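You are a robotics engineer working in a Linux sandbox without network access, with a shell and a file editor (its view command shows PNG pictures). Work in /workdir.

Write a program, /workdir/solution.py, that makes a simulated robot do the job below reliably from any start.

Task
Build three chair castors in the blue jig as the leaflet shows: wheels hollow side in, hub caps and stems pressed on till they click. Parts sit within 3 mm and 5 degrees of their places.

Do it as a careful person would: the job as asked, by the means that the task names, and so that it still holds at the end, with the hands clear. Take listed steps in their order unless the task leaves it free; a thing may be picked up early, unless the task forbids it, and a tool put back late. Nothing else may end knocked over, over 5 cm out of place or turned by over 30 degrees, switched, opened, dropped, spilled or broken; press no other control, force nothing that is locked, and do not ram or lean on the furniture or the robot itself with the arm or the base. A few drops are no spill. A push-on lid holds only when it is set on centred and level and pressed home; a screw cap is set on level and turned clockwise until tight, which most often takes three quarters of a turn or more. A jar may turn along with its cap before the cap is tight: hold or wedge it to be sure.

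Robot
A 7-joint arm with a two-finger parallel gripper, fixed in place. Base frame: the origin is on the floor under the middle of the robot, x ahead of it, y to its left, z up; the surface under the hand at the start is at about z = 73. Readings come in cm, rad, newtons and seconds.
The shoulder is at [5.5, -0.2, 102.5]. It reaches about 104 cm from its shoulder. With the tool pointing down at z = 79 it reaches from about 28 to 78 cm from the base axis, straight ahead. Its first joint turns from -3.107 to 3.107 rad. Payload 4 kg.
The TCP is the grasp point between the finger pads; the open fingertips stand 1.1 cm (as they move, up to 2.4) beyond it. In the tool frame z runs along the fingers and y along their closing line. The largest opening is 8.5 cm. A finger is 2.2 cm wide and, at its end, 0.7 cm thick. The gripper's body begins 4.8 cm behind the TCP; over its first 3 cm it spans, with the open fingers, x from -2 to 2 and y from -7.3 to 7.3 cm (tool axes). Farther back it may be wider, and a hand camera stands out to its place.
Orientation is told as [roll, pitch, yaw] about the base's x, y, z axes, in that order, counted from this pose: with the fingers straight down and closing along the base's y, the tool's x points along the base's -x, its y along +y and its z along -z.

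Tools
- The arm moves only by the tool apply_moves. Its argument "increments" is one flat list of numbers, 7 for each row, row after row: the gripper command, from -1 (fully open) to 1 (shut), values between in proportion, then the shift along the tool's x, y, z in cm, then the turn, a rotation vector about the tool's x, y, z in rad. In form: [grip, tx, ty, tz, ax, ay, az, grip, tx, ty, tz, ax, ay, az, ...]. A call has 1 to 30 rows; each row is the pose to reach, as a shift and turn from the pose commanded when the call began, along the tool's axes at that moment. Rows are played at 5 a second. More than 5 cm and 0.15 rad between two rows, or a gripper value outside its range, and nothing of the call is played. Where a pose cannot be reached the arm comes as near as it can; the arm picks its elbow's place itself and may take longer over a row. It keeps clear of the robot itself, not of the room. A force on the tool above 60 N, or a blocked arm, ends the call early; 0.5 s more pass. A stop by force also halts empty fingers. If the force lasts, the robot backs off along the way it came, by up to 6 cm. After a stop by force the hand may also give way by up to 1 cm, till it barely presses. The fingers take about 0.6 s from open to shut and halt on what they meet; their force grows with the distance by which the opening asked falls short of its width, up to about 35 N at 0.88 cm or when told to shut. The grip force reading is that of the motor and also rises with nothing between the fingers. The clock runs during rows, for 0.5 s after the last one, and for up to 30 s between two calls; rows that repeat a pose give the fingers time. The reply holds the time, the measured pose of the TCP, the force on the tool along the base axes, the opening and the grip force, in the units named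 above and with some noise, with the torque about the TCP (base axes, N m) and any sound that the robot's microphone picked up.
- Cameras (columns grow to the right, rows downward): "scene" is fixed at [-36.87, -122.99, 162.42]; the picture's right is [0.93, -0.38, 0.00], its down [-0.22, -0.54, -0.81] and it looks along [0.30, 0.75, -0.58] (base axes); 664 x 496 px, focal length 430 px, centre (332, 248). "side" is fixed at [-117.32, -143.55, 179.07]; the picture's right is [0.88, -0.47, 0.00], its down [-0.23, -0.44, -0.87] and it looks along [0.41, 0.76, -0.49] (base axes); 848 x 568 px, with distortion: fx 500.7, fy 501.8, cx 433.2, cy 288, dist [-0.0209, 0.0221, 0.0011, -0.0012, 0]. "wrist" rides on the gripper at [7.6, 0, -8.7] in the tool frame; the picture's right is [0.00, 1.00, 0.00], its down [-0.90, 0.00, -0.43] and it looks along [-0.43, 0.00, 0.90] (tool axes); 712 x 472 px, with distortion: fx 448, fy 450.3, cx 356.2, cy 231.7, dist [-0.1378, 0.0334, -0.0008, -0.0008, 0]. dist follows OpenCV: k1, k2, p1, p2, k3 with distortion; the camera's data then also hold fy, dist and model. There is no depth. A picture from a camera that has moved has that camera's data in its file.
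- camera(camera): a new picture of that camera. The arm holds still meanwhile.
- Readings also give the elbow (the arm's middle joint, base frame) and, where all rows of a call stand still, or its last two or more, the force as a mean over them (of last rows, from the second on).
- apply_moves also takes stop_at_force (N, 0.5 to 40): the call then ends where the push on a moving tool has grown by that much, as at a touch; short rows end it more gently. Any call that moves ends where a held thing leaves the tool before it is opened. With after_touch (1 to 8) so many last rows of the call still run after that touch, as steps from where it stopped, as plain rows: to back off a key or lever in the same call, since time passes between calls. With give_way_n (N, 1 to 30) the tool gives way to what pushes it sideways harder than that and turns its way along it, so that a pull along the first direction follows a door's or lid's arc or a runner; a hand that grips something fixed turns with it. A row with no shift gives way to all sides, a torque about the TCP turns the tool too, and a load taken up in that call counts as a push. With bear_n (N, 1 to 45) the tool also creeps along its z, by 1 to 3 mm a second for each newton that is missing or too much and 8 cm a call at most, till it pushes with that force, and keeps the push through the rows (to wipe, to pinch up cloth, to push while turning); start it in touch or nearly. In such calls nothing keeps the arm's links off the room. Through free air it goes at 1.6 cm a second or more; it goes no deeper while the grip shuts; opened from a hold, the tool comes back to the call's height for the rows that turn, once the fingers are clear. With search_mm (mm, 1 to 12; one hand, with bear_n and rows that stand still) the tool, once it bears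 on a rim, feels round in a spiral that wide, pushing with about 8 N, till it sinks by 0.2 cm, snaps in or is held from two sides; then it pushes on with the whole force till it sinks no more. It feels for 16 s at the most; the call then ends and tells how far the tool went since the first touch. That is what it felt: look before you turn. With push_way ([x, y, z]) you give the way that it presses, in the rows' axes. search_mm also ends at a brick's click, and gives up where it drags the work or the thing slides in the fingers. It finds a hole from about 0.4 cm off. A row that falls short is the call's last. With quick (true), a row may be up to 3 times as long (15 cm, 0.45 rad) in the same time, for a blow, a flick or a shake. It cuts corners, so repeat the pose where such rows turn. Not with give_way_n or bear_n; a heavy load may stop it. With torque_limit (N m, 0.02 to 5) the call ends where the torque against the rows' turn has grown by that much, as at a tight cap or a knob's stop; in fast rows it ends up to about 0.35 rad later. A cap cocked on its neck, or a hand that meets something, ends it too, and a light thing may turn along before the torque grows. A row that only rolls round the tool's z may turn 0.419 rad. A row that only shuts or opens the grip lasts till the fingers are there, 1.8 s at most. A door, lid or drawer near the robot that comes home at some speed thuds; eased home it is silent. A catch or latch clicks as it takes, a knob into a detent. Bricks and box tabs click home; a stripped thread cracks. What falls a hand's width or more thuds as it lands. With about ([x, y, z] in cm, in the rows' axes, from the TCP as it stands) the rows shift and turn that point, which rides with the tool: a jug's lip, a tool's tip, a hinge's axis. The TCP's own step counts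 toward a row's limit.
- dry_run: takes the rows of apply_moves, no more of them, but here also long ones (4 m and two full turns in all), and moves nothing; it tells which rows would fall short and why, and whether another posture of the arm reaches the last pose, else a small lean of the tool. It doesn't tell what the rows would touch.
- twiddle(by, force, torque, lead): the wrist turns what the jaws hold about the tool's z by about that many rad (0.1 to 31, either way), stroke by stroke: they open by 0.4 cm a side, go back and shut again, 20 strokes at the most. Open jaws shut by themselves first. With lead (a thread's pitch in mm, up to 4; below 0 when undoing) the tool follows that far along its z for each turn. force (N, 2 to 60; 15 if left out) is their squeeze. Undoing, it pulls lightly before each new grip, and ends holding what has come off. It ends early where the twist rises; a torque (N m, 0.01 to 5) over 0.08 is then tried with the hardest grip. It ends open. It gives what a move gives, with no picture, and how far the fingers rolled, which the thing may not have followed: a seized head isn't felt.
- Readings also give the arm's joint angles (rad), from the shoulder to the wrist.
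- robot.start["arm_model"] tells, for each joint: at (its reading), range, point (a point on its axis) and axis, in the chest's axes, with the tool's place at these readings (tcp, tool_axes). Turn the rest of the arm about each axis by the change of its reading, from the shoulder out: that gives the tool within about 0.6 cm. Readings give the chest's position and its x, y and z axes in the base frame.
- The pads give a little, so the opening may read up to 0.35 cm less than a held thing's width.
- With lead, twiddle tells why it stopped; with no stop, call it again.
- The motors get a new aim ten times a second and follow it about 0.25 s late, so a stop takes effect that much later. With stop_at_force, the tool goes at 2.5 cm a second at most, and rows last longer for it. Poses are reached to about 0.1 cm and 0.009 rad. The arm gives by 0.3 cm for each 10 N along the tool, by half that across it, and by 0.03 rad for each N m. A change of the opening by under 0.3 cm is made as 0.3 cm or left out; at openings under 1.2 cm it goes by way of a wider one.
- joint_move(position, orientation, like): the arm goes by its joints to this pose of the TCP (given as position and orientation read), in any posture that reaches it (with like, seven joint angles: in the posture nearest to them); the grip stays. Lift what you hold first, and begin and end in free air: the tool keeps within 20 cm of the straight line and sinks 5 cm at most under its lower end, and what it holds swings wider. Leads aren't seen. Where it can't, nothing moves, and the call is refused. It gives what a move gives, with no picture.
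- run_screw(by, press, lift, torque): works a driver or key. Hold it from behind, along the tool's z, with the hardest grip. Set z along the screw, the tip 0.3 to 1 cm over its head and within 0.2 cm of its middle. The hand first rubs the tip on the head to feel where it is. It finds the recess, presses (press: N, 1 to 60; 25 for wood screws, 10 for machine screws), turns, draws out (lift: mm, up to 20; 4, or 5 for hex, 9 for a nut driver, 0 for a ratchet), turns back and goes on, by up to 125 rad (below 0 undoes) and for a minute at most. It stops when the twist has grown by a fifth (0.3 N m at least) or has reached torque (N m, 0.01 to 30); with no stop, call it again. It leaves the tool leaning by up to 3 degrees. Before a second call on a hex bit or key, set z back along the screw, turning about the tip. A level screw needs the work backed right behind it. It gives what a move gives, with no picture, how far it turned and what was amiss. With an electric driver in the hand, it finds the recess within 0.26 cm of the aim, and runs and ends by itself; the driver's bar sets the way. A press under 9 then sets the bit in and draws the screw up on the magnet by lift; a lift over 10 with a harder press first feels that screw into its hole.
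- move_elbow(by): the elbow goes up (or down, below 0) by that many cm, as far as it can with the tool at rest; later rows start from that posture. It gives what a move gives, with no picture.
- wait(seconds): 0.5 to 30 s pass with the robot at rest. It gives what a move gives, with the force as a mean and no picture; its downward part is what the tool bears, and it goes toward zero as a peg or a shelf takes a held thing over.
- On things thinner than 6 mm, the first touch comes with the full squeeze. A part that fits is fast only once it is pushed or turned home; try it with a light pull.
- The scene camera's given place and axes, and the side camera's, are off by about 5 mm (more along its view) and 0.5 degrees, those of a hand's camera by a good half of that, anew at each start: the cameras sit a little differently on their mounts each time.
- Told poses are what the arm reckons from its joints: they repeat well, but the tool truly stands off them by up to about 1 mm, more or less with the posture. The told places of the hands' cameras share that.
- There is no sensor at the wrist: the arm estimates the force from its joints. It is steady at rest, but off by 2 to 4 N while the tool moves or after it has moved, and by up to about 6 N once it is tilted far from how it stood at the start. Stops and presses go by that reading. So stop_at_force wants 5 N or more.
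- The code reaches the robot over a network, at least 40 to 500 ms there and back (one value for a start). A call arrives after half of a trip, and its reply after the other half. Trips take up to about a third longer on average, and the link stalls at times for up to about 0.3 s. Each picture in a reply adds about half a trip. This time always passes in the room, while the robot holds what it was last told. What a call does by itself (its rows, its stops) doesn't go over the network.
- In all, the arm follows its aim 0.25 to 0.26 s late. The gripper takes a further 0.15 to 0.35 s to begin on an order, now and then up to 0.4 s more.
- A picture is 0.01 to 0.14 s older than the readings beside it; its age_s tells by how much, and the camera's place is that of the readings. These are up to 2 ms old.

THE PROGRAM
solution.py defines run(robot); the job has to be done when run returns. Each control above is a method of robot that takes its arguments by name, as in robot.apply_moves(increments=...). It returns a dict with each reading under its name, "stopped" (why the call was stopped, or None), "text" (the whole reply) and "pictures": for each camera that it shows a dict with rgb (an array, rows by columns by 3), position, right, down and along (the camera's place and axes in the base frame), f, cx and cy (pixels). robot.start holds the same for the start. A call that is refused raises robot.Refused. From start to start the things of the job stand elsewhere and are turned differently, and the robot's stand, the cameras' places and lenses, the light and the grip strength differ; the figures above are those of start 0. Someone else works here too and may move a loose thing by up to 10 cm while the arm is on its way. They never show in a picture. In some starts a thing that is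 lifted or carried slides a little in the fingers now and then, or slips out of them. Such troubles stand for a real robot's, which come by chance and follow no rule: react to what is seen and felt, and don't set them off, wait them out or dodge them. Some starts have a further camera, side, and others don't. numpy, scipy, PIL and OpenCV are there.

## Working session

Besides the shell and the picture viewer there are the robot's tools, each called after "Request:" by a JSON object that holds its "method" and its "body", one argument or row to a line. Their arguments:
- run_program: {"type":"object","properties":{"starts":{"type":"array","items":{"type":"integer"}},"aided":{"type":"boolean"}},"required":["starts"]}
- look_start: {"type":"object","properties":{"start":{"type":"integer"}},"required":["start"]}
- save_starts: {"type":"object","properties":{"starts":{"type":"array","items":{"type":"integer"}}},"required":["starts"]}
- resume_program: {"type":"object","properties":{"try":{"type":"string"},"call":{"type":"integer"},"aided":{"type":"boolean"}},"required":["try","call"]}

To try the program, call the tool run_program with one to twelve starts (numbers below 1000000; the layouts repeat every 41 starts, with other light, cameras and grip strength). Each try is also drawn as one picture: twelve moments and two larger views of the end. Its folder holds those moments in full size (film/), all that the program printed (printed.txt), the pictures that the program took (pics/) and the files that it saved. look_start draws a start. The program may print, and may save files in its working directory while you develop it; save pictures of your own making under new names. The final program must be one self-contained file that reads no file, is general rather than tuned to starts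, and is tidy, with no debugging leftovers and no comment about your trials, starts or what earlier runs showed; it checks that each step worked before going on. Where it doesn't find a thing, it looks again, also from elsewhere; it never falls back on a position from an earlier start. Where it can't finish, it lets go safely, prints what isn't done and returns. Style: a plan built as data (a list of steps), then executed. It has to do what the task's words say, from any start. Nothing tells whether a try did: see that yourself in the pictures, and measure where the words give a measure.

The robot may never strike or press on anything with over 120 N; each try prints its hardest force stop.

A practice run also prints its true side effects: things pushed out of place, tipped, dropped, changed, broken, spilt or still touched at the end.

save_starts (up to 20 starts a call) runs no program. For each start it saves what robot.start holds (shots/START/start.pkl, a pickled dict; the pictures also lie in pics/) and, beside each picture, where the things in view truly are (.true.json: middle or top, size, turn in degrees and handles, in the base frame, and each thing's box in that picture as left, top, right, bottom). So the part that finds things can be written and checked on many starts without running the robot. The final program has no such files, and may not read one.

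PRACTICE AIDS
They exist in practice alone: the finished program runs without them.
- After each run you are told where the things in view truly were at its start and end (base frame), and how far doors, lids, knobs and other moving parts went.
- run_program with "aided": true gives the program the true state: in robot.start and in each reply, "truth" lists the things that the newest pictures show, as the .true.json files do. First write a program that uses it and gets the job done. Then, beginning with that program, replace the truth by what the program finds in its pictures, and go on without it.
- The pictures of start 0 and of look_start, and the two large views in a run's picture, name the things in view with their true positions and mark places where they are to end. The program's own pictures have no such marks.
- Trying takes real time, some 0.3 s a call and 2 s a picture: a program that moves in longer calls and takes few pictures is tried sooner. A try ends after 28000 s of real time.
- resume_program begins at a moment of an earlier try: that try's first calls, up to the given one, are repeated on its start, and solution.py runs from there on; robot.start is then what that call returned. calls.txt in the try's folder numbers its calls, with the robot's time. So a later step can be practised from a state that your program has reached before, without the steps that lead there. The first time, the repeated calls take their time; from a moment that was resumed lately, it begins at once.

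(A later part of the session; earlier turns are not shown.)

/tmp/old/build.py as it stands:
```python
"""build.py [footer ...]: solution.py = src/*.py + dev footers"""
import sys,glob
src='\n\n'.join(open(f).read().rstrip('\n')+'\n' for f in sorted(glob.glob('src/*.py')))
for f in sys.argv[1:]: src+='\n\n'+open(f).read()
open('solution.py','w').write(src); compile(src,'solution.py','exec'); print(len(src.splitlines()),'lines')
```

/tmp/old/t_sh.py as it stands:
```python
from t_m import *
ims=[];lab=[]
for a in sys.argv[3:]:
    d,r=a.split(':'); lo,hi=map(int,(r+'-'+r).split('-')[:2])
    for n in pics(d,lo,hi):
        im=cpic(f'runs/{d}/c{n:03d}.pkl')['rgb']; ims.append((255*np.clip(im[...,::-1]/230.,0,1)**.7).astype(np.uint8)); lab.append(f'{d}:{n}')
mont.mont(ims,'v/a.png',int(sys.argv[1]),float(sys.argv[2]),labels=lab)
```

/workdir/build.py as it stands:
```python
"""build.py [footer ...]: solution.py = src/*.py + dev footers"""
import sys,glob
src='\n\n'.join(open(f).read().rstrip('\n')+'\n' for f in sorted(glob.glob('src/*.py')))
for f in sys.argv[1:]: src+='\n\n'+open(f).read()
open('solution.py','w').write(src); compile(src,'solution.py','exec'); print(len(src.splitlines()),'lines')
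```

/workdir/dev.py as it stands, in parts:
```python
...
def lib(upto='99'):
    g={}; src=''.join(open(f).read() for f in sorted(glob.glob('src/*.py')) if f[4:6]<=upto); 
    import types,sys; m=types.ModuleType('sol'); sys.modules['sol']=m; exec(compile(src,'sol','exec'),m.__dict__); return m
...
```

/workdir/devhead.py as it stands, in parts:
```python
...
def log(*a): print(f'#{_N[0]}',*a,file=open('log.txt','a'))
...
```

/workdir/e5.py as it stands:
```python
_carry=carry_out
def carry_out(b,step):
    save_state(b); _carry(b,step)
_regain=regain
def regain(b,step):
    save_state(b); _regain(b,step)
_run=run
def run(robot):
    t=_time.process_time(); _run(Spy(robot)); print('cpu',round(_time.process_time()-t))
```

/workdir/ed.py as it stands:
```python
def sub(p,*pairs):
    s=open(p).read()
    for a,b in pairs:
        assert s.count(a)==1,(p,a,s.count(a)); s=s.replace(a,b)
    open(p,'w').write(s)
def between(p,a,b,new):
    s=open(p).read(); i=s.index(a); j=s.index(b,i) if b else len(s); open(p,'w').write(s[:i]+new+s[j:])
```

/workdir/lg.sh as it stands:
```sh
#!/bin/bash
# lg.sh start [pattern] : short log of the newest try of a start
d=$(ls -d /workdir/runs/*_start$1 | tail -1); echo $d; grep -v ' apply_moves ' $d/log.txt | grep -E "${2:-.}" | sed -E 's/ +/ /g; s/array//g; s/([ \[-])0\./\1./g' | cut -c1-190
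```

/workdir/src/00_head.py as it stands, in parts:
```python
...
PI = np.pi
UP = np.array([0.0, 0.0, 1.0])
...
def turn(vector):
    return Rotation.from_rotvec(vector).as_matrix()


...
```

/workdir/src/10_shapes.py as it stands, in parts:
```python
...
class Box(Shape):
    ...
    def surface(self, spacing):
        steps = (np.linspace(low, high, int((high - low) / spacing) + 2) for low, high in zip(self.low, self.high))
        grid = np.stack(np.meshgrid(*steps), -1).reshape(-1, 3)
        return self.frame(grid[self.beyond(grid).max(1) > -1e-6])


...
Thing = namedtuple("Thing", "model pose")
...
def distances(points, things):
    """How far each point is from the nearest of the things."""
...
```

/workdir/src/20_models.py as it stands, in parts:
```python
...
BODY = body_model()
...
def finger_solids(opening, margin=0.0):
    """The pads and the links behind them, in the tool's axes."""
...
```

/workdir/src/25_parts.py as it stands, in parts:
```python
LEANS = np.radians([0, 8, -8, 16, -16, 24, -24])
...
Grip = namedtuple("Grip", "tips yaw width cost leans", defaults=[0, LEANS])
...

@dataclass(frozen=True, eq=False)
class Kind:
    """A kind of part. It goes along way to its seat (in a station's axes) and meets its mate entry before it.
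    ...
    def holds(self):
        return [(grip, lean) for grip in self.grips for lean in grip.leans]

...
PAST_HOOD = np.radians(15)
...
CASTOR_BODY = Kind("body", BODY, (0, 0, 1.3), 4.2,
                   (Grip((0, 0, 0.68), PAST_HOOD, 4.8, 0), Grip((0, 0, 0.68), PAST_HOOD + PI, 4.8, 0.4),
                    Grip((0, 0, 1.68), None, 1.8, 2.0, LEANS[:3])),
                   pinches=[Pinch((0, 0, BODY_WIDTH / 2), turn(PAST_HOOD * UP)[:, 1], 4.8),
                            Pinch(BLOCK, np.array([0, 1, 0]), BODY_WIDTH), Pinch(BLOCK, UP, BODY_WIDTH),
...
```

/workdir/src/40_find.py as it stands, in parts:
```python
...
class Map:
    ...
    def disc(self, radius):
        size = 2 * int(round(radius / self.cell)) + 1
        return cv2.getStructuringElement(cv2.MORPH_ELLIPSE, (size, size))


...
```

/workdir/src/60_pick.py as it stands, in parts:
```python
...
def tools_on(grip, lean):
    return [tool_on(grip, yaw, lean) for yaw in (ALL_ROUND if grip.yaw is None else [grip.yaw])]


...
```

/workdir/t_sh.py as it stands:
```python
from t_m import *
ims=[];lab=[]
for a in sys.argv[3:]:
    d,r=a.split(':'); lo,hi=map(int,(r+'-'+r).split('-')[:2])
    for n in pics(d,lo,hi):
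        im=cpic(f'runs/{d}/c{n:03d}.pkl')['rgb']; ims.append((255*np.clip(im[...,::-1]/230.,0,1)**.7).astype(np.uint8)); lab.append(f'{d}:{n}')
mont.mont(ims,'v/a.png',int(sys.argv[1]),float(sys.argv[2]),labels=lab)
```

Request:
{"method": "run_program", "body": {
  "starts": [217,258,223,224,246,247,248,249,250,251,252,253]
}}

```text
start 217: the program ran to its end; ended at 644 s after 333 calls; force stops 0; side effects: none; picture: runs/044_start217/film.png
truly, at the start (base frame, cm): 
truly, at the end (base frame, cm): axle pin middle [31.5, -58.3, 76.7], turned -83.0 degrees; castor wheel middle [31.5, -58.4, 75.1], turned -117.0 degrees; castor wheel middle [37.5, -52.4, 78.0], turned -120.0 degrees; castor body middle [30.3, -57.6, 76.6], turned -135.0 degrees; axle pin middle [37.5, -52.4, 76.7], turned 101.0 degrees; castor wheel middle [43.6, -46.3, 75.1], turned -52.0 degrees; castor wheel middle [31.5, -58.3, 78.0], turned -135.0 degrees; castor body middle [36.3, -51.6, 76.6], turned -135.0 degrees; axle pin middle [43.5, -46.3, 76.7], turned 156.0 degrees; castor wheel middle [37.5, -52.4, 75.1], turned 80.0 degrees; castor wheel middle [43.6, -46.3, 78.0], turned 85.0 degrees; castor body middle [42.3, -45.5, 76.6], turned -134.0 degrees; hub cap middle [43.5, -46.3, 79.6], turned 101.0 degrees; castor stem middle [26.2, -55.7, 76.6], turned -135.0 degrees; hub cap middle [31.5, -58.3, 79.5], turned 167.0 degrees; castor stem middle [32.2, -49.7, 76.6], turned -135.0 degrees
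At the body of castor 2: the body is no longer between the fingers.
All three castors are built.
cpu 32

start 258: the program ran to its end; ended at 802 s after 380 calls; force stops 0; side effects: none; picture: runs/044_start258/film.png
truly, at the start (base frame, cm): 
truly, at the end (base frame, cm): axle pin middle [31.5, -58.3, 76.7], turned -85.0 degrees; castor wheel middle [37.5, -52.4, 75.1], turned -117.0 degrees; castor wheel middle [37.5, -52.4, 78.0], turned -121.0 degrees; castor body middle [30.3, -57.5, 76.6], turned -135.0 degrees; axle pin middle [43.6, -46.3, 76.7], turned 120.0 degrees; castor wheel middle [43.6, -46.3, 75.1], turned -50.0 degrees; castor wheel middle [31.6, -58.3, 78.0], turned -135.0 degrees; castor body middle [36.3, -51.6, 76.6], turned -135.0 degrees; axle pin middle [37.5, -52.4, 76.7], turned 146.0 degrees; castor wheel middle [31.5, -58.4, 75.1], turned 79.0 degrees; castor wheel middle [43.6, -46.3, 78.0], turned -140.0 degrees; castor body middle [42.3, -45.5, 76.6], turned -135.0 degrees; hub cap middle [43.6, -46.3, 79.5], turned 104.0 degrees; castor stem middle [26.2, -55.7, 76.6], turned -135.0 degrees; hub cap middle [31.5, -58.3, 79.5], turned 166.0 degrees; castor stem middle [32.2, -49.7, 76.6], turned -135.0 degrees
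At the body of castor 3: the hand did not get there (stopped in row 7: the held thing left the tool; the commanded pose is now the measured one).
All three castors are built.
cpu 52

start 223: the program ran to its end; ended at 659 s after 345 calls; force stops 0; side effects: none; picture: runs/044_start223/film.png
truly, at the start (base frame, cm): 
truly, at the end (base frame, cm): axle pin middle [43.5, -30.5, 76.7], turned -180.0 degrees; castor wheel middle [43.5, -30.5, 75.1], turned -77.0 degrees; castor wheel middle [43.5, -22.0, 78.0], turned -69.0 degrees; castor body middle [42.1, -22.3, 76.6], turned -89.0 degrees; axle pin middle [43.5, -22.0, 76.7], turned 54.0 degrees; castor wheel middle [43.6, -39.0, 75.1], turned 36.0 degrees; castor wheel middle [43.5, -39.0, 78.0], turned -60.0 degrees; castor body middle [42.1, -30.8, 76.6], turned -90.0 degrees; axle pin middle [43.5, -39.0, 76.7], turned 76.0 degrees; castor wheel middle [43.5, -22.0, 75.1], turned -180.0 degrees; castor wheel middle [43.6, -30.5, 78.0], turned -64.0 degrees; castor body middle [42.1, -39.3, 76.6], turned -90.0 degrees; hub cap middle [43.5, -39.0, 79.5], turned 167.0 degrees; castor stem middle [37.9, -32.4, 76.6], turned -90.0 degrees; hub cap middle [43.5, -30.5, 79.5], turned -149.0 degrees; castor stem middle [37.9, -40.9, 76.6], turned -90.0 degrees
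At the upper wheel of castor 1: the upper wheel is no longer between the fingers.
All three castors are built.
cpu 39

start 224: the program ran to its end; ended at 662 s after 323 calls; force stops 0; side effects: none; picture: runs/044_start224/film.png
truly, at the start (base frame, cm): 
truly, at the end (base frame, cm): axle pin middle [29.4, -39.2, 76.7], turned -57.0 degrees; castor wheel middle [23.4, -45.3, 75.1], turned 51.0 degrees; castor wheel middle [23.4, -45.3, 78.0], turned -104.0 degrees; castor body middle [22.2, -44.5, 76.6], turned -135.0 degrees; axle pin middle [17.4, -51.3, 76.7], turned -52.0 degrees; castor wheel middle [29.4, -39.3, 75.1], turned 52.0 degrees; castor wheel middle [29.4, -39.3, 78.0], turned -118.0 degrees; castor body middle [28.2, -38.5, 76.6], turned -135.0 degrees; axle pin middle [23.4, -45.3, 76.7], turned -102.0 degrees; castor wheel middle [17.4, -51.3, 75.1], turned -137.0 degrees; castor wheel middle [17.4, -51.2, 78.0], turned -126.0 degrees; castor body middle [16.1, -50.5, 76.6], turned -135.0 degrees; hub cap middle [23.4, -45.3, 79.5], turned 75.0 degrees; castor stem middle [24.1, -36.6, 76.6], turned -135.0 degrees; hub cap middle [29.4, -39.2, 79.5], turned -57.0 degrees; castor stem middle [12.0, -48.6, 76.6], turned -135.0 degrees
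All three castors are built.
cpu 29

start 246: the program ran to its end; ended at 647 s after 323 calls; force stops 0; side effects: none; picture: runs/044_start246/film.png
truly, at the start (base frame, cm): 
truly, at the end (base frame, cm): axle pin middle [43.5, -22.0, 76.7], turned 136.0 degrees; castor wheel middle [43.5, -22.0, 75.1], turned -109.0 degrees; castor wheel middle [43.5, -22.0, 78.0], turned -35.0 degrees; castor body middle [42.1, -39.3, 76.6], turned -90.0 degrees; axle pin middle [43.6, -39.0, 76.7], turned -11.0 degrees; castor wheel middle [43.6, -30.5, 75.1], turned 8.0 degrees; castor wheel middle [43.6, -30.5, 78.0], turned -62.0 degrees; castor body middle [42.1, -30.8, 76.6], turned -90.0 degrees; axle pin middle [43.5, -30.5, 76.7], turned -58.0 degrees; castor wheel middle [43.5, -39.0, 75.1], turned -113.0 degrees; castor wheel middle [43.5, -39.0, 78.0], turned -75.0 degrees; castor body middle [42.1, -22.3, 76.6], turned -90.0 degrees; hub cap middle [43.5, -22.0, 79.5], turned 154.0 degrees; castor stem middle [37.9, -32.4, 76.6], turned -90.0 degrees; hub cap middle [43.6, -39.0, 79.5], turned 154.0 degrees; castor stem middle [37.9, -40.9, 76.6], turned -90.0 degrees
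All three castors are built.
cpu 32

start 247: the program ran to its end; ended at 651 s after 333 calls; force stops 0; side effects: none; picture: runs/044_start247/film.png
truly, at the start (base frame, cm): 
truly, at the end (base frame, cm): axle pin middle [34.0, -48.8, 76.7], turned -155.0 degrees; castor wheel middle [34.0, -48.8, 75.1], turned -88.0 degrees; castor wheel middle [40.0, -42.8, 78.0], turned -111.0 degrees; castor body middle [32.8, -48.0, 76.6], turned -135.0 degrees; axle pin middle [40.0, -42.8, 76.7], turned -136.0 degrees; castor wheel middle [28.0, -54.8, 75.1], turned -119.0 degrees; castor wheel middle [34.0, -48.8, 78.0], turned -139.0 degrees; castor body middle [38.8, -42.0, 76.6], turned -134.0 degrees; axle pin middle [28.0, -54.8, 76.7], turned -115.0 degrees; castor wheel middle [40.0, -42.8, 75.1], turned 0.0 degrees; castor wheel middle [27.9, -54.8, 78.0], turned -133.0 degrees; castor body middle [26.7, -54.0, 76.6], turned -134.0 degrees; hub cap middle [28.0, -54.8, 79.5], turned 179.0 degrees; castor stem middle [22.6, -52.2, 76.6], turned -135.0 degrees; hub cap middle [40.0, -42.8, 79.5], turned -49.0 degrees; castor stem middle [28.7, -46.2, 76.6], turned -135.0 degrees
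All three castors are built.
cpu 31

start 248: the program ran to its end; ended at 809 s after 411 calls; force stops 0; side effects: none; picture: runs/044_start248/film.png
truly, at the start (base frame, cm): 
truly, at the end (base frame, cm): axle pin middle [17.4, -65.4, 76.7], turned 91.0 degrees; castor wheel middle [29.4, -53.4, 75.1], turned 36.0 degrees; castor wheel middle [23.4, -59.4, 78.0], turned -112.0 degrees; castor body middle [22.2, -58.6, 76.6], turned -134.0 degrees; axle pin middle [23.4, -59.4, 76.7], turned 124.0 degrees; castor wheel middle [17.4, -65.4, 75.1], turned 129.0 degrees; castor wheel middle [29.4, -53.3, 78.0], turned -112.0 degrees; castor body middle [28.2, -52.6, 76.6], turned -134.0 degrees; axle pin middle [29.4, -53.4, 76.7], turned 162.0 degrees; castor wheel middle [23.4, -59.4, 75.1], turned 10.0 degrees; castor wheel middle [17.4, -65.4, 78.0], turned -123.0 degrees; castor body middle [16.2, -64.6, 76.6], turned -135.0 degrees; hub cap middle [23.4, -59.4, 79.5], turned -154.0 degrees; castor stem middle [24.1, -50.8, 76.6], turned -134.0 degrees; hub cap middle [29.4, -53.4, 79.5], turned 162.0 degrees; castor stem middle [12.0, -62.8, 76.6], turned -135.0 degrees
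At the body of castor 1: the body slipped out.
At the body of castor 2: the body slipped out.
At the body of castor 3: the body slipped out.
At the upper wheel of castor 2: the upper wheel slipped out.
At the hub cap of castor 2: the hub cap is no longer between the fingers.
All three castors are built.
cpu 59

start 249: the program ran to its end; ended at 650 s after 313 calls; force stops 0; side effects: none; picture: runs/044_start249/film.png
truly, at the start (base frame, cm): 
truly, at the end (base frame, cm): axle pin middle [43.6, -25.5, 76.7], turned -55.0 degrees; castor wheel middle [43.6, -16.9, 75.1], turned 121.0 degrees; castor wheel middle [43.5, -17.0, 78.0], turned -89.0 degrees; castor body middle [42.1, -25.8, 76.6], turned -90.0 degrees; axle pin middle [43.6, -16.9, 76.7], turned -146.0 degrees; castor wheel middle [43.5, -34.0, 75.1], turned -58.0 degrees; castor wheel middle [43.5, -25.4, 78.0], turned -70.0 degrees; castor body middle [42.1, -17.3, 76.6], turned -90.0 degrees; axle pin middle [43.5, -34.0, 76.7], turned 129.0 degrees; castor wheel middle [43.5, -25.4, 75.1], turned 96.0 degrees; castor wheel middle [43.5, -33.9, 78.0], turned -78.0 degrees; castor body middle [42.1, -34.3, 76.6], turned -90.0 degrees; hub cap middle [43.6, -25.5, 79.5], turned -22.0 degrees; castor stem middle [37.9, -18.9, 76.6], turned -90.0 degrees; hub cap middle [43.5, -34.0, 79.5], turned -103.0 degrees; castor stem middle [37.9, -35.9, 76.6], turned -90.0 degrees
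All three castors are built.
cpu 36

start 250: the program ran to its end; ended at 757 s after 405 calls; force stops 0; side effects: none; picture: runs/044_start250/film.png
truly, at the start (base frame, cm): 
truly, at the end (base frame, cm): axle pin middle [40.0, -42.8, 76.7], turned -102.0 degrees; castor wheel middle [28.0, -54.8, 75.1], turned -144.0 degrees; castor wheel middle [34.0, -48.8, 78.0], turned -158.0 degrees; castor body middle [26.8, -54.0, 76.6], turned -135.0 degrees; axle pin middle [34.0, -48.8, 76.7], turned -155.0 degrees; castor wheel middle [34.0, -48.8, 75.1], turned 33.0 degrees; castor wheel middle [40.0, -42.8, 78.0], turned -138.0 degrees; castor body middle [38.8, -42.0, 76.6], turned -135.0 degrees; axle pin middle [28.0, -54.8, 76.7], turned 169.0 degrees; castor wheel middle [40.0, -42.8, 75.1], turned -65.0 degrees; castor wheel middle [28.1, -54.8, 78.0], turned -63.0 degrees; castor body middle [32.7, -48.0, 76.6], turned -135.0 degrees; hub cap middle [28.0, -54.8, 79.5], turned -60.0 degrees; castor stem middle [28.6, -46.2, 76.6], turned -135.0 degrees; hub cap middle [34.0, -48.8, 79.5], turned -121.0 degrees; castor stem middle [34.7, -40.1, 76.6], turned -135.0 degrees
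At the axle of castor 2: the axle slipped out.
All three castors are built.
cpu 45

start 251: the program ran to its end; ended at 562 s after 322 calls; force stops 0; side effects: none; picture: runs/044_start251/film.png
truly, at the start (base frame, cm): 
truly, at the end (base frame, cm): axle pin middle [33.0, -49.8, 76.7], turned -79.0 degrees; castor wheel middle [20.9, -61.9, 75.1], turned 40.0 degrees; castor wheel middle [33.0, -49.9, 78.0], turned -103.0 degrees; castor body middle [19.7, -61.1, 76.6], turned -136.0 degrees; axle pin middle [20.9, -61.9, 76.7], turned -126.0 degrees; castor wheel middle [33.0, -49.9, 75.1], turned -121.0 degrees; castor wheel middle [26.9, -55.9, 78.0], turned 135.0 degrees; castor body middle [25.7, -55.1, 76.6], turned -135.0 degrees; axle pin middle [26.9, -55.9, 76.7], turned -104.0 degrees; castor wheel middle [26.9, -55.9, 75.1], turned -111.0 degrees; castor wheel middle [20.9, -61.9, 78.0], turned -151.0 degrees; castor body middle [31.7, -49.1, 76.6], turned -135.0 degrees; hub cap middle [20.9, -61.9, 79.5], turned 40.0 degrees; castor stem middle [15.6, -59.2, 76.6], turned -136.0 degrees; hub cap middle [26.9, -55.9, 79.5], turned -36.0 degrees; castor stem middle [21.6, -53.3, 76.6], turned -134.0 degrees
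All three castors are built.
cpu 27

start 252: the program ran to its end; ended at 877 s after 423 calls; force stops 0; side effects: none; picture: runs/044_start252/film.png
truly, at the start (base frame, cm): 
truly, at the end (base frame, cm): axle pin middle [58.5, -20.5, 76.7], turned -156.0 degrees; castor wheel middle [58.5, -20.5, 75.1], turned -97.0 degrees; castor wheel middle [58.6, -11.9, 78.0], turned -89.0 degrees; castor body middle [57.1, -29.3, 76.6], turned -90.0 degrees; axle pin middle [58.5, -12.0, 76.7], turned -150.0 degrees; castor wheel middle [58.6, -28.9, 75.1], turned 9.0 degrees; castor wheel middle [58.5, -20.5, 78.0], turned -89.0 degrees; castor body middle [57.1, -12.3, 76.6], turned -89.0 degrees; axle pin middle [58.6, -29.0, 76.7], turned 33.0 degrees; castor wheel middle [58.6, -12.0, 75.1], turned -60.0 degrees; castor wheel middle [58.6, -28.9, 78.0], turned -88.0 degrees; castor body middle [57.1, -20.8, 76.6], turned -90.0 degrees; hub cap middle [58.5, -12.0, 79.5], turned 6.0 degrees; castor stem middle [52.9, -22.3, 76.6], turned -90.0 degrees; hub cap middle [58.5, -20.4, 79.6], turned -160.0 degrees; castor stem middle [52.9, -30.9, 76.6], turned -90.0 degrees
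At the axle of castor 1: the axle slipped out.
At the lower wheel of castor 1: the lower wheel is no longer between the fingers.
All three castors are built.
cpu 50

start 253: the program ran to its end; ended at 602 s after 318 calls; force stops 0; side effects: none; picture: runs/044_start253/film.png
truly, at the start (base frame, cm): 
truly, at the end (base frame, cm): axle pin middle [58.5, -20.5, 76.7], turned 55.0 degrees; castor wheel middle [58.6, -20.5, 75.1], turned -1.0 degrees; castor wheel middle [58.5, -12.0, 78.0], turned -84.0 degrees; castor body middle [57.1, -12.3, 76.6], turned -90.0 degrees; axle pin middle [58.5, -12.0, 76.7], turned 24.0 degrees; castor wheel middle [58.5, -29.0, 75.1], turned 126.0 degrees; castor wheel middle [58.6, -20.5, 78.0], turned -35.0 degrees; castor body middle [57.1, -20.8, 76.6], turned -90.0 degrees; axle pin middle [58.5, -29.0, 76.7], turned -20.0 degrees; castor wheel middle [58.5, -12.0, 75.1], turned 104.0 degrees; castor wheel middle [58.6, -29.0, 78.0], turned -7.0 degrees; castor body middle [57.1, -29.3, 76.6], turned -90.0 degrees; hub cap middle [58.5, -12.0, 79.5], turned 73.0 degrees; castor stem middle [52.9, -22.4, 76.6], turned -90.0 degrees; hub cap middle [58.6, -20.5, 79.5], turned -1.0 degrees; castor stem middle [52.9, -13.9, 76.6], turned -90.0 degrees
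All three castors are built.
cpu 32
```

```bash
cd /workdir; ./lg.sh 258 | grep -v -e move_elbow -e 'TEXT out of' | grep -B12 -A8 MISHAP | cut -c1-150;  ./lg.sh 248 | grep -v -e move_elbow -e 'TEXT out of' | grep -B6 'MISHAP.*slipped' | grep -v cheapest | cut -c1-120
```

```text
#142 above body of castor 3 4.8 24 (([.049, .013, . ]), .65)
#142 cheapest the body 3.38
#144 down [ .022 -.017 . ] .59 .87 [-.007 -.077 .037]
#145 shut 5.43 [-.014 -.072 .036]
#145 cheapest the seat 1.12
#147 held [-.02 .01 -.045] [-.005 -.004 .009] .68 | [ .017 -.002 -.092] [-.002 -.033 .01 ] .79 |
#147 jig [ .056 -.009 -. ] .97 .19
#148 enter 0 False [-.023 .008 -.629] [ .4 -.4 -1. ]
 TEXT stopped in row 3: the force on the tool changed by as much as was asked; the commanded pose now lies on the row's line, as far along as the tool
#149 lower [ .037 -.072 3.411] [ .1 -.3 .3]
#151 cheapest the body .37
 TEXT stopped in row 7: the held thing left the tool; the commanded pose is now the measured one
#153 MISHAP the hand did not get there (stopped in row 7: the held thing left the tool; the commanded pose is now the measured one)
#167 examine body [ 4.438 6.432 -.2 ] 3
#167 found body (([5.236, 5.326, 1.9 ]), 90, np.float64(0.06), .81)
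#167 cheapest the fallen body 2.3
#167 turn 1.1 0 .01
#171 down [-.061 .004 .101] .89 .86 [-.016 .023 .022]
#172 shut 1.12 [ .028 .027 -.068]
#173 cheapest a free place 3.1
#173 aside [ 7.622 19.623 4.524] 38 52
#101 above body of castor 1 4.8 0 (([-.001, .01 , . ]), .87)
#103 down [.023 .014 . ] .73 1.0 [ .033 -.039 .037]
#104 shut 4.61 [.011 .06 .037]
 TEXT stopped in row 5: the held thing left the tool; the commanded pose is now the measured one
#105 MISHAP the body slipped out
--
#135 above body of castor 2 4.8 0 (([.008, .016, . ]), .88)
#137 down [ .031 -.026 . ] .72 1.0 [-.002 -.03 .047]
#138 shut 4.61 [-.01 .034 .046]
 TEXT stopped in row 5: the held thing left the tool; the commanded pose is now the measured one
#139 MISHAP the body slipped out
--
#171 above body of castor 3 4.8 16 (([ .04 , -.042, . ]), .79)
#173 down [ .045 -.013 . ] .7 1.0 [ .015 .075 -.042]
#174 shut 4.63 [-.088 -.043 -.017]
 TEXT stopped in row 5: the held thing left the tool; the commanded pose is now the measured one
#175 MISHAP the body slipped out
--
#220 above upper wheel of castor 2 5.5 0 (([-.023, -.008, . ]), .84)
#222 down [.013 .023 . ] .79 1.0 [.047 .023 .015]
#223 shut 5.36 [-.036 .03 .014]
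 TEXT stopped in row 5: the held thing left the tool; the commanded pose is now the measured one
#224 MISHAP the upper wheel slipped out
```

```bash
cd /workdir; grep -E '^#(14[5-9]|15[0-3]) apply' runs/044_start258/log.txt | cut -c1-175; python t_sh.py 3 0.6 044_start258:144-160; grep -h -A3 "above body.* 4.8 " runs/0[3-4]*/log.txt >/dev/null; cat > t_q2.py <<'E'
import glob,re,collections
C=collections.defaultdict(list); LW=collections.defaultdict(list)
for f in sorted(glob.glob('runs/0[3-4]*/log.txt')):
    last=None
    for l in open(f):
        m=re.match(r'#(\d+) above (.*?) of castor \d ([\d.]+) (\d+) ',l)
        if m: last=(m.group(2),float(m.group(3)),int(m.group(4)))
        m=re.match(r'#\d+ shut ([\d.]+)',l)
        if m and last and last[:2]==('body',4.8): C[last].append(float(m.group(1)))
        m=re.match(r'#(\d+) lower \[(.*?)\]',l)
        if m and last:
            z=float(m.group(2).split()[2])
            if z>{'body':1.0,'hub cap':.5}.get(last[0],.35): LW[last[0]].append((f[5:-8],m.group(1),last[2],round(z,2)))
for k in sorted(C): print(k,len(C[k]),[w for w in C[k] if abs(w-4.7)>.15])
for k in LW: print(k,LW[k])
E
python t_q2.py
```

```text
#145 apply_moves t=317.3 {} p=[26.42, -74.07, 75.96] o=[0.003, 0.423, 2.787] f=[1.2, -0.8, 1.7] w=5.43 g=30.0 q=[-1.6, 1.4, -0.7, 0.6, 0.3, 1.1, 1.0]  
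#146 apply_moves t=321.4 {} p=[42.82, -45.8, 83.18] o=[0.004, 0.412, 2.62] f=[1.8, -1.8, -1.7] w=5.43 g=29.3 q=[-1.3, 0.7, -0.4, 1.7, 0.3, 0.4, 0.2]  
#148 apply_moves t=325.4 {'stop_at_force': 7.0} p=[42.71, -45.83, 81.87] o=[-0.001, 0.454, 2.625] f=[0.4, -0.4, -1.0] w=4.6 g=28.4 q=[-1.3, 0.8, -0.4, 1.8, 0.3, 0.3, 0.2]  
#149 apply_moves t=326.9 {'stop_at_force': 7.0} p=[42.77, -45.91, 81.71] o=[-0.003, 0.454, 2.625] f=[0.1, -0.3, 0.3] w=4.45 g=24.6 q=[-1.3, 0.8, -0.4, 1.8, 0.3, 0.3, 0.2] stop
#150 apply_moves t=328.9 {} p=[42.75, -45.88, 81.71] o=[-0.001, 0.454, 2.625] f=[0.1, -0.4, -0.3] w=5.47 g=0.1 q=[-1.3, 0.8, -0.4, 1.8, 0.3, 0.3, 0.2]  
#151 apply_moves t=329.9 {} p=[42.7, -45.83, 83.3] o=[-0.001, 0.454, 2.625] f=[0.7, -1.3, -1.1] w=5.47 g=0.1 q=[-1.3, 0.7, -0.5, 1.8, 0.3, 0.3, 0.2]  
#153 apply_moves t=334.5 {} p=[39.79, -44.82, 83.92] o=[0.0, 0.002, 2.402] f=[-1.7, -0.9, -0.2] w=0.0 g=22.0 q=[-0.8, 0.8, 0.2, 1.4, -0.2, 1.0, 0.3] stopped in row 7: the held
('body', 4.8, 0) 204 [5.4, 5.4, 2.08, 2.11, 5.41, 5.41, 5.41, 5.41]
('body', 4.8, 8) 44 [2.12, 4.49, 2.12, 4.45]
('body', 4.8, 16) 44 [4.45, 2.12]
('body', 4.8, 24) 13 [5.43, 5.43, 5.44, 5.44, 5.44, 5.42, 5.45, 5.44, 5.44, 5.44, 5.43, 5.43, 1.12]
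body [('031_start46', '274', 0, 1.0), ('041_start168', '158', 8, 1.02), ('044_start223', '137', 16, 1.01), ('044_start258', '149', 24, 3.41)]
```

View /workdir/v/a.png

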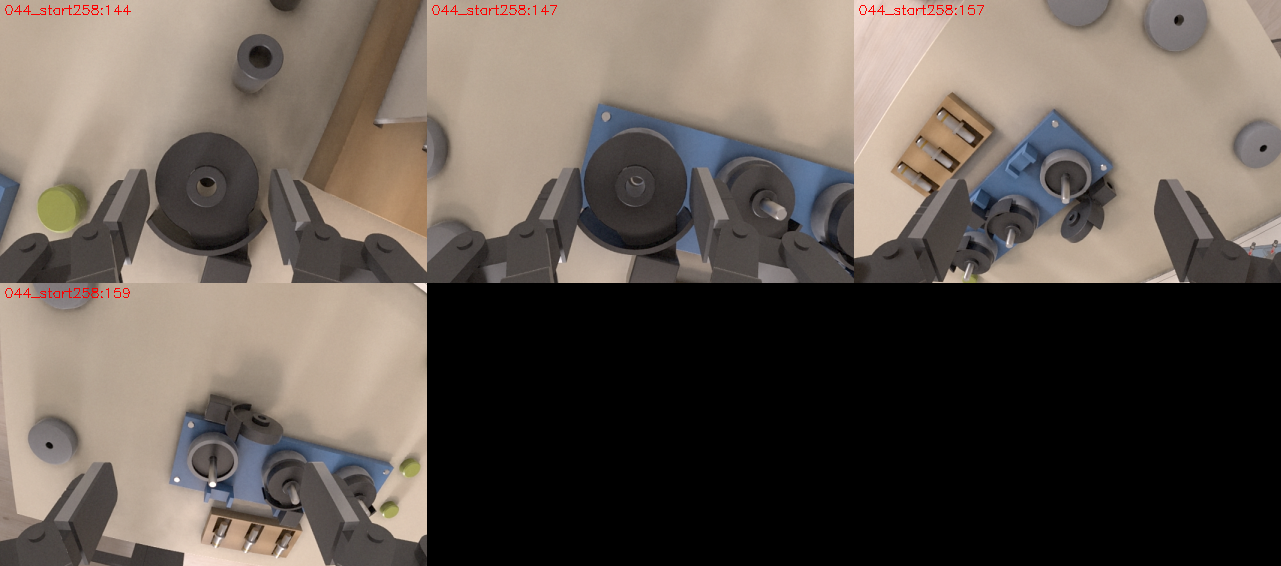

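```bash
cd /workdir; for f in runs/0[3-4]*/log.txt; do grep -v ' apply_moves \|move_elbow\|TEXT\|cheapest' $f | grep -B2 -A2 -E ' shut 5\.4[01] ' | grep -A4 -E 'above body.* 4.8 0 ' | sed -E "s/ +/ /g; s/array//; s|^|${f:5:12} |" | cut -c1-130; done | head -40
```

```text
(no output)
```

```bash
cd /workdir; cat > t_q2.py <<'E'
import glob,re
for f in sorted(glob.glob('runs/0[3-4]*/log.txt')):
    L=[l for l in open(f) if ' apply_moves ' not in l and 'move_elbow' not in l and 'TEXT' not in l]; last=None
    for i,l in enumerate(L):
        m=re.match(r'#(\d+) above (.*?) of castor \d ([\d.]+) (\d+) ',l)
        if m: last=(m.group(2),float(m.group(3)),int(m.group(4))); j=i
        m=re.match(r'#\d+ shut ([\d.]+)',l)
        if m and last==('body',4.8,0) and float(m.group(1))>5: print(f[5:-8],i-j,[re.sub(r'\s+',' ',x)[:60] for x in L[i-3:i+1]])
E
python t_q2.py | cut -c1-260
```

```text
031_start49 20 ['#328 cheapest the fallen body 5.66 ', '#328 turn 4.8 45 -0.01 ', '#334 down [-0.024 -0.148 0.029] 0.75 1.0 [ 0.022 -0.152 -0.0', '#335 shut 5.4 [-0.028 -0.072 -0.028] ']
031_start49 28 ['#355 cheapest the fallen body 1.89 ', '#355 turn 4.8 45 0.13 ', '#359 down [0.133 0.05 0.055] 0.76 0.84 [ 0.009 -0.029 0.015]', '#360 shut 5.4 [ 0.035 0.136 -0.063] ']
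031_start50 19 ['#396 cheapest the fallen body 5.65 ', '#396 turn 4.8 45 -0.0 ', '#401 down [-0.045 -0.055 0.045] 0.68 1.0 [-0.135 -0.088 -0.0', '#402 shut 5.41 [ 0.036 0.056 -0.1 ] ']
031_start50 32 ['#442 cheapest the fallen body 1.9 ', '#442 turn 4.8 45 0.13 ', '#447 down [ 0.012 -0.002 0.088] 0.67 0.8 [-0.13 -0.055 0.049', '#448 shut 5.41 [ 0.074 0.046 -0.119] ']
032_start85 20 ['#427 cheapest the fallen body 5.63 ', '#427 turn 4.8 45 -0.0 ', '#432 down [0.113 0.016 0.055] 0.72 1.0 [ 0.006 0.158 -0.004]', '#433 shut 5.41 [ 0.066 -0.12 -0.145] ']
032_start85 28 ['#454 cheapest the fallen body 1.93 ', '#454 turn 4.8 46 0.13 ', '#458 down [ 0.017 -0.026 0.079] 0.73 0.82 [-0.025 0.128 -0.0', '#459 shut 5.41 [ 0.034 -0.04 -0.18 ] ']
```

```bash
cd /workdir; cat > p_.py <<'E'
from ed import *
sub('src/25_parts.py',
('''@dataclass(frozen=True, eq=False)
class Kind:''','''def past_hood(yaw, cost):
    """The grips across a body's disc. The more the pads lean toward the hood, the further from it they stand."""
    away = turn(PAST_HOOD * UP)[:, 0]
    return [Grip(0.68 * UP + 1.1 * max(0, -lean * np.cos(yaw)) * away, PAST_HOOD + yaw, 4.8, cost, [lean])
            for lean in LEANS]


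@dataclass(frozen=True, eq=False)
class Kind:'''),
('''                   (Grip((0, 0, 0.68), PAST_HOOD, 4.8, 0), Grip((0, 0, 0.68), PAST_HOOD + PI, 4.8, 0.4),
                    Grip((0, 0, 1.68), None, 1.8, 2.0, LEANS[:3])),
''','''                   (*past_hood(0, 0), *past_hood(PI, 0.4), Grip((0, 0, 1.68), None, 1.8, 2.0, LEANS[:3])),
'''))
E
python p_.py; cat > t_q2.py <<'E'
from dev import *
S=lib(); K=S.CASTOR_BODY; hood=[S.Thing(S.BODY[-8:],S.NO_MOUNT_ERROR)]
pad=lambda w: np.vstack([b.surface(.05) for b in S.finger_solids(w)[::4]])
for g,l in K.holds[:14]:
    t=S.tools_on(g,l)[0]; print(round(np.degrees(g.yaw)),round(np.degrees(l)),np.round(g.tips,2),round(S.distances(t(pad(4.8)),hood).min(),2))
E
python t_q2.py; python build.py devhead.py e5.py
```

```text
15 0 [0.   0.   0.68] 0.29
15 8 [0.   0.   0.68] 0.3
15 -8 [0.15 0.04 0.68] 0.24
15 16 [0.   0.   0.68] 0.33
15 -16 [0.3  0.08 0.68] 0.19
15 24 [0.   0.   0.68] 0.38
15 -24 [0.45 0.12 0.68] 0.13
195 0 [0.   0.   0.68] 0.29
195 8 [0.15 0.04 0.68] 0.24
195 -8 [0.   0.   0.68] 0.3
195 16 [0.3  0.08 0.68] 0.19
195 -16 [0.   0.   0.68] 0.33
195 24 [0.45 0.12 0.68] 0.13
195 -24 [0.   0.   0.68] 0.38
2178 lines
```

```bash
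cd /workdir; sed -i 's/0.68 \* UP + 1.1 \* max/0.68 * UP + 1.3 * max/' src/25_parts.py; python t_q2.py | awk '{print $NF}' | tr '\n' ' '; python build.py devhead.py e5.py; rm -rf runs/01[7-9]_* runs/02[0-7]_*
```

```text
0.29 0.3 0.27 0.33 0.25 0.38 0.2 0.29 0.27 0.3 0.25 0.33 0.2 0.38 2178 lines
```

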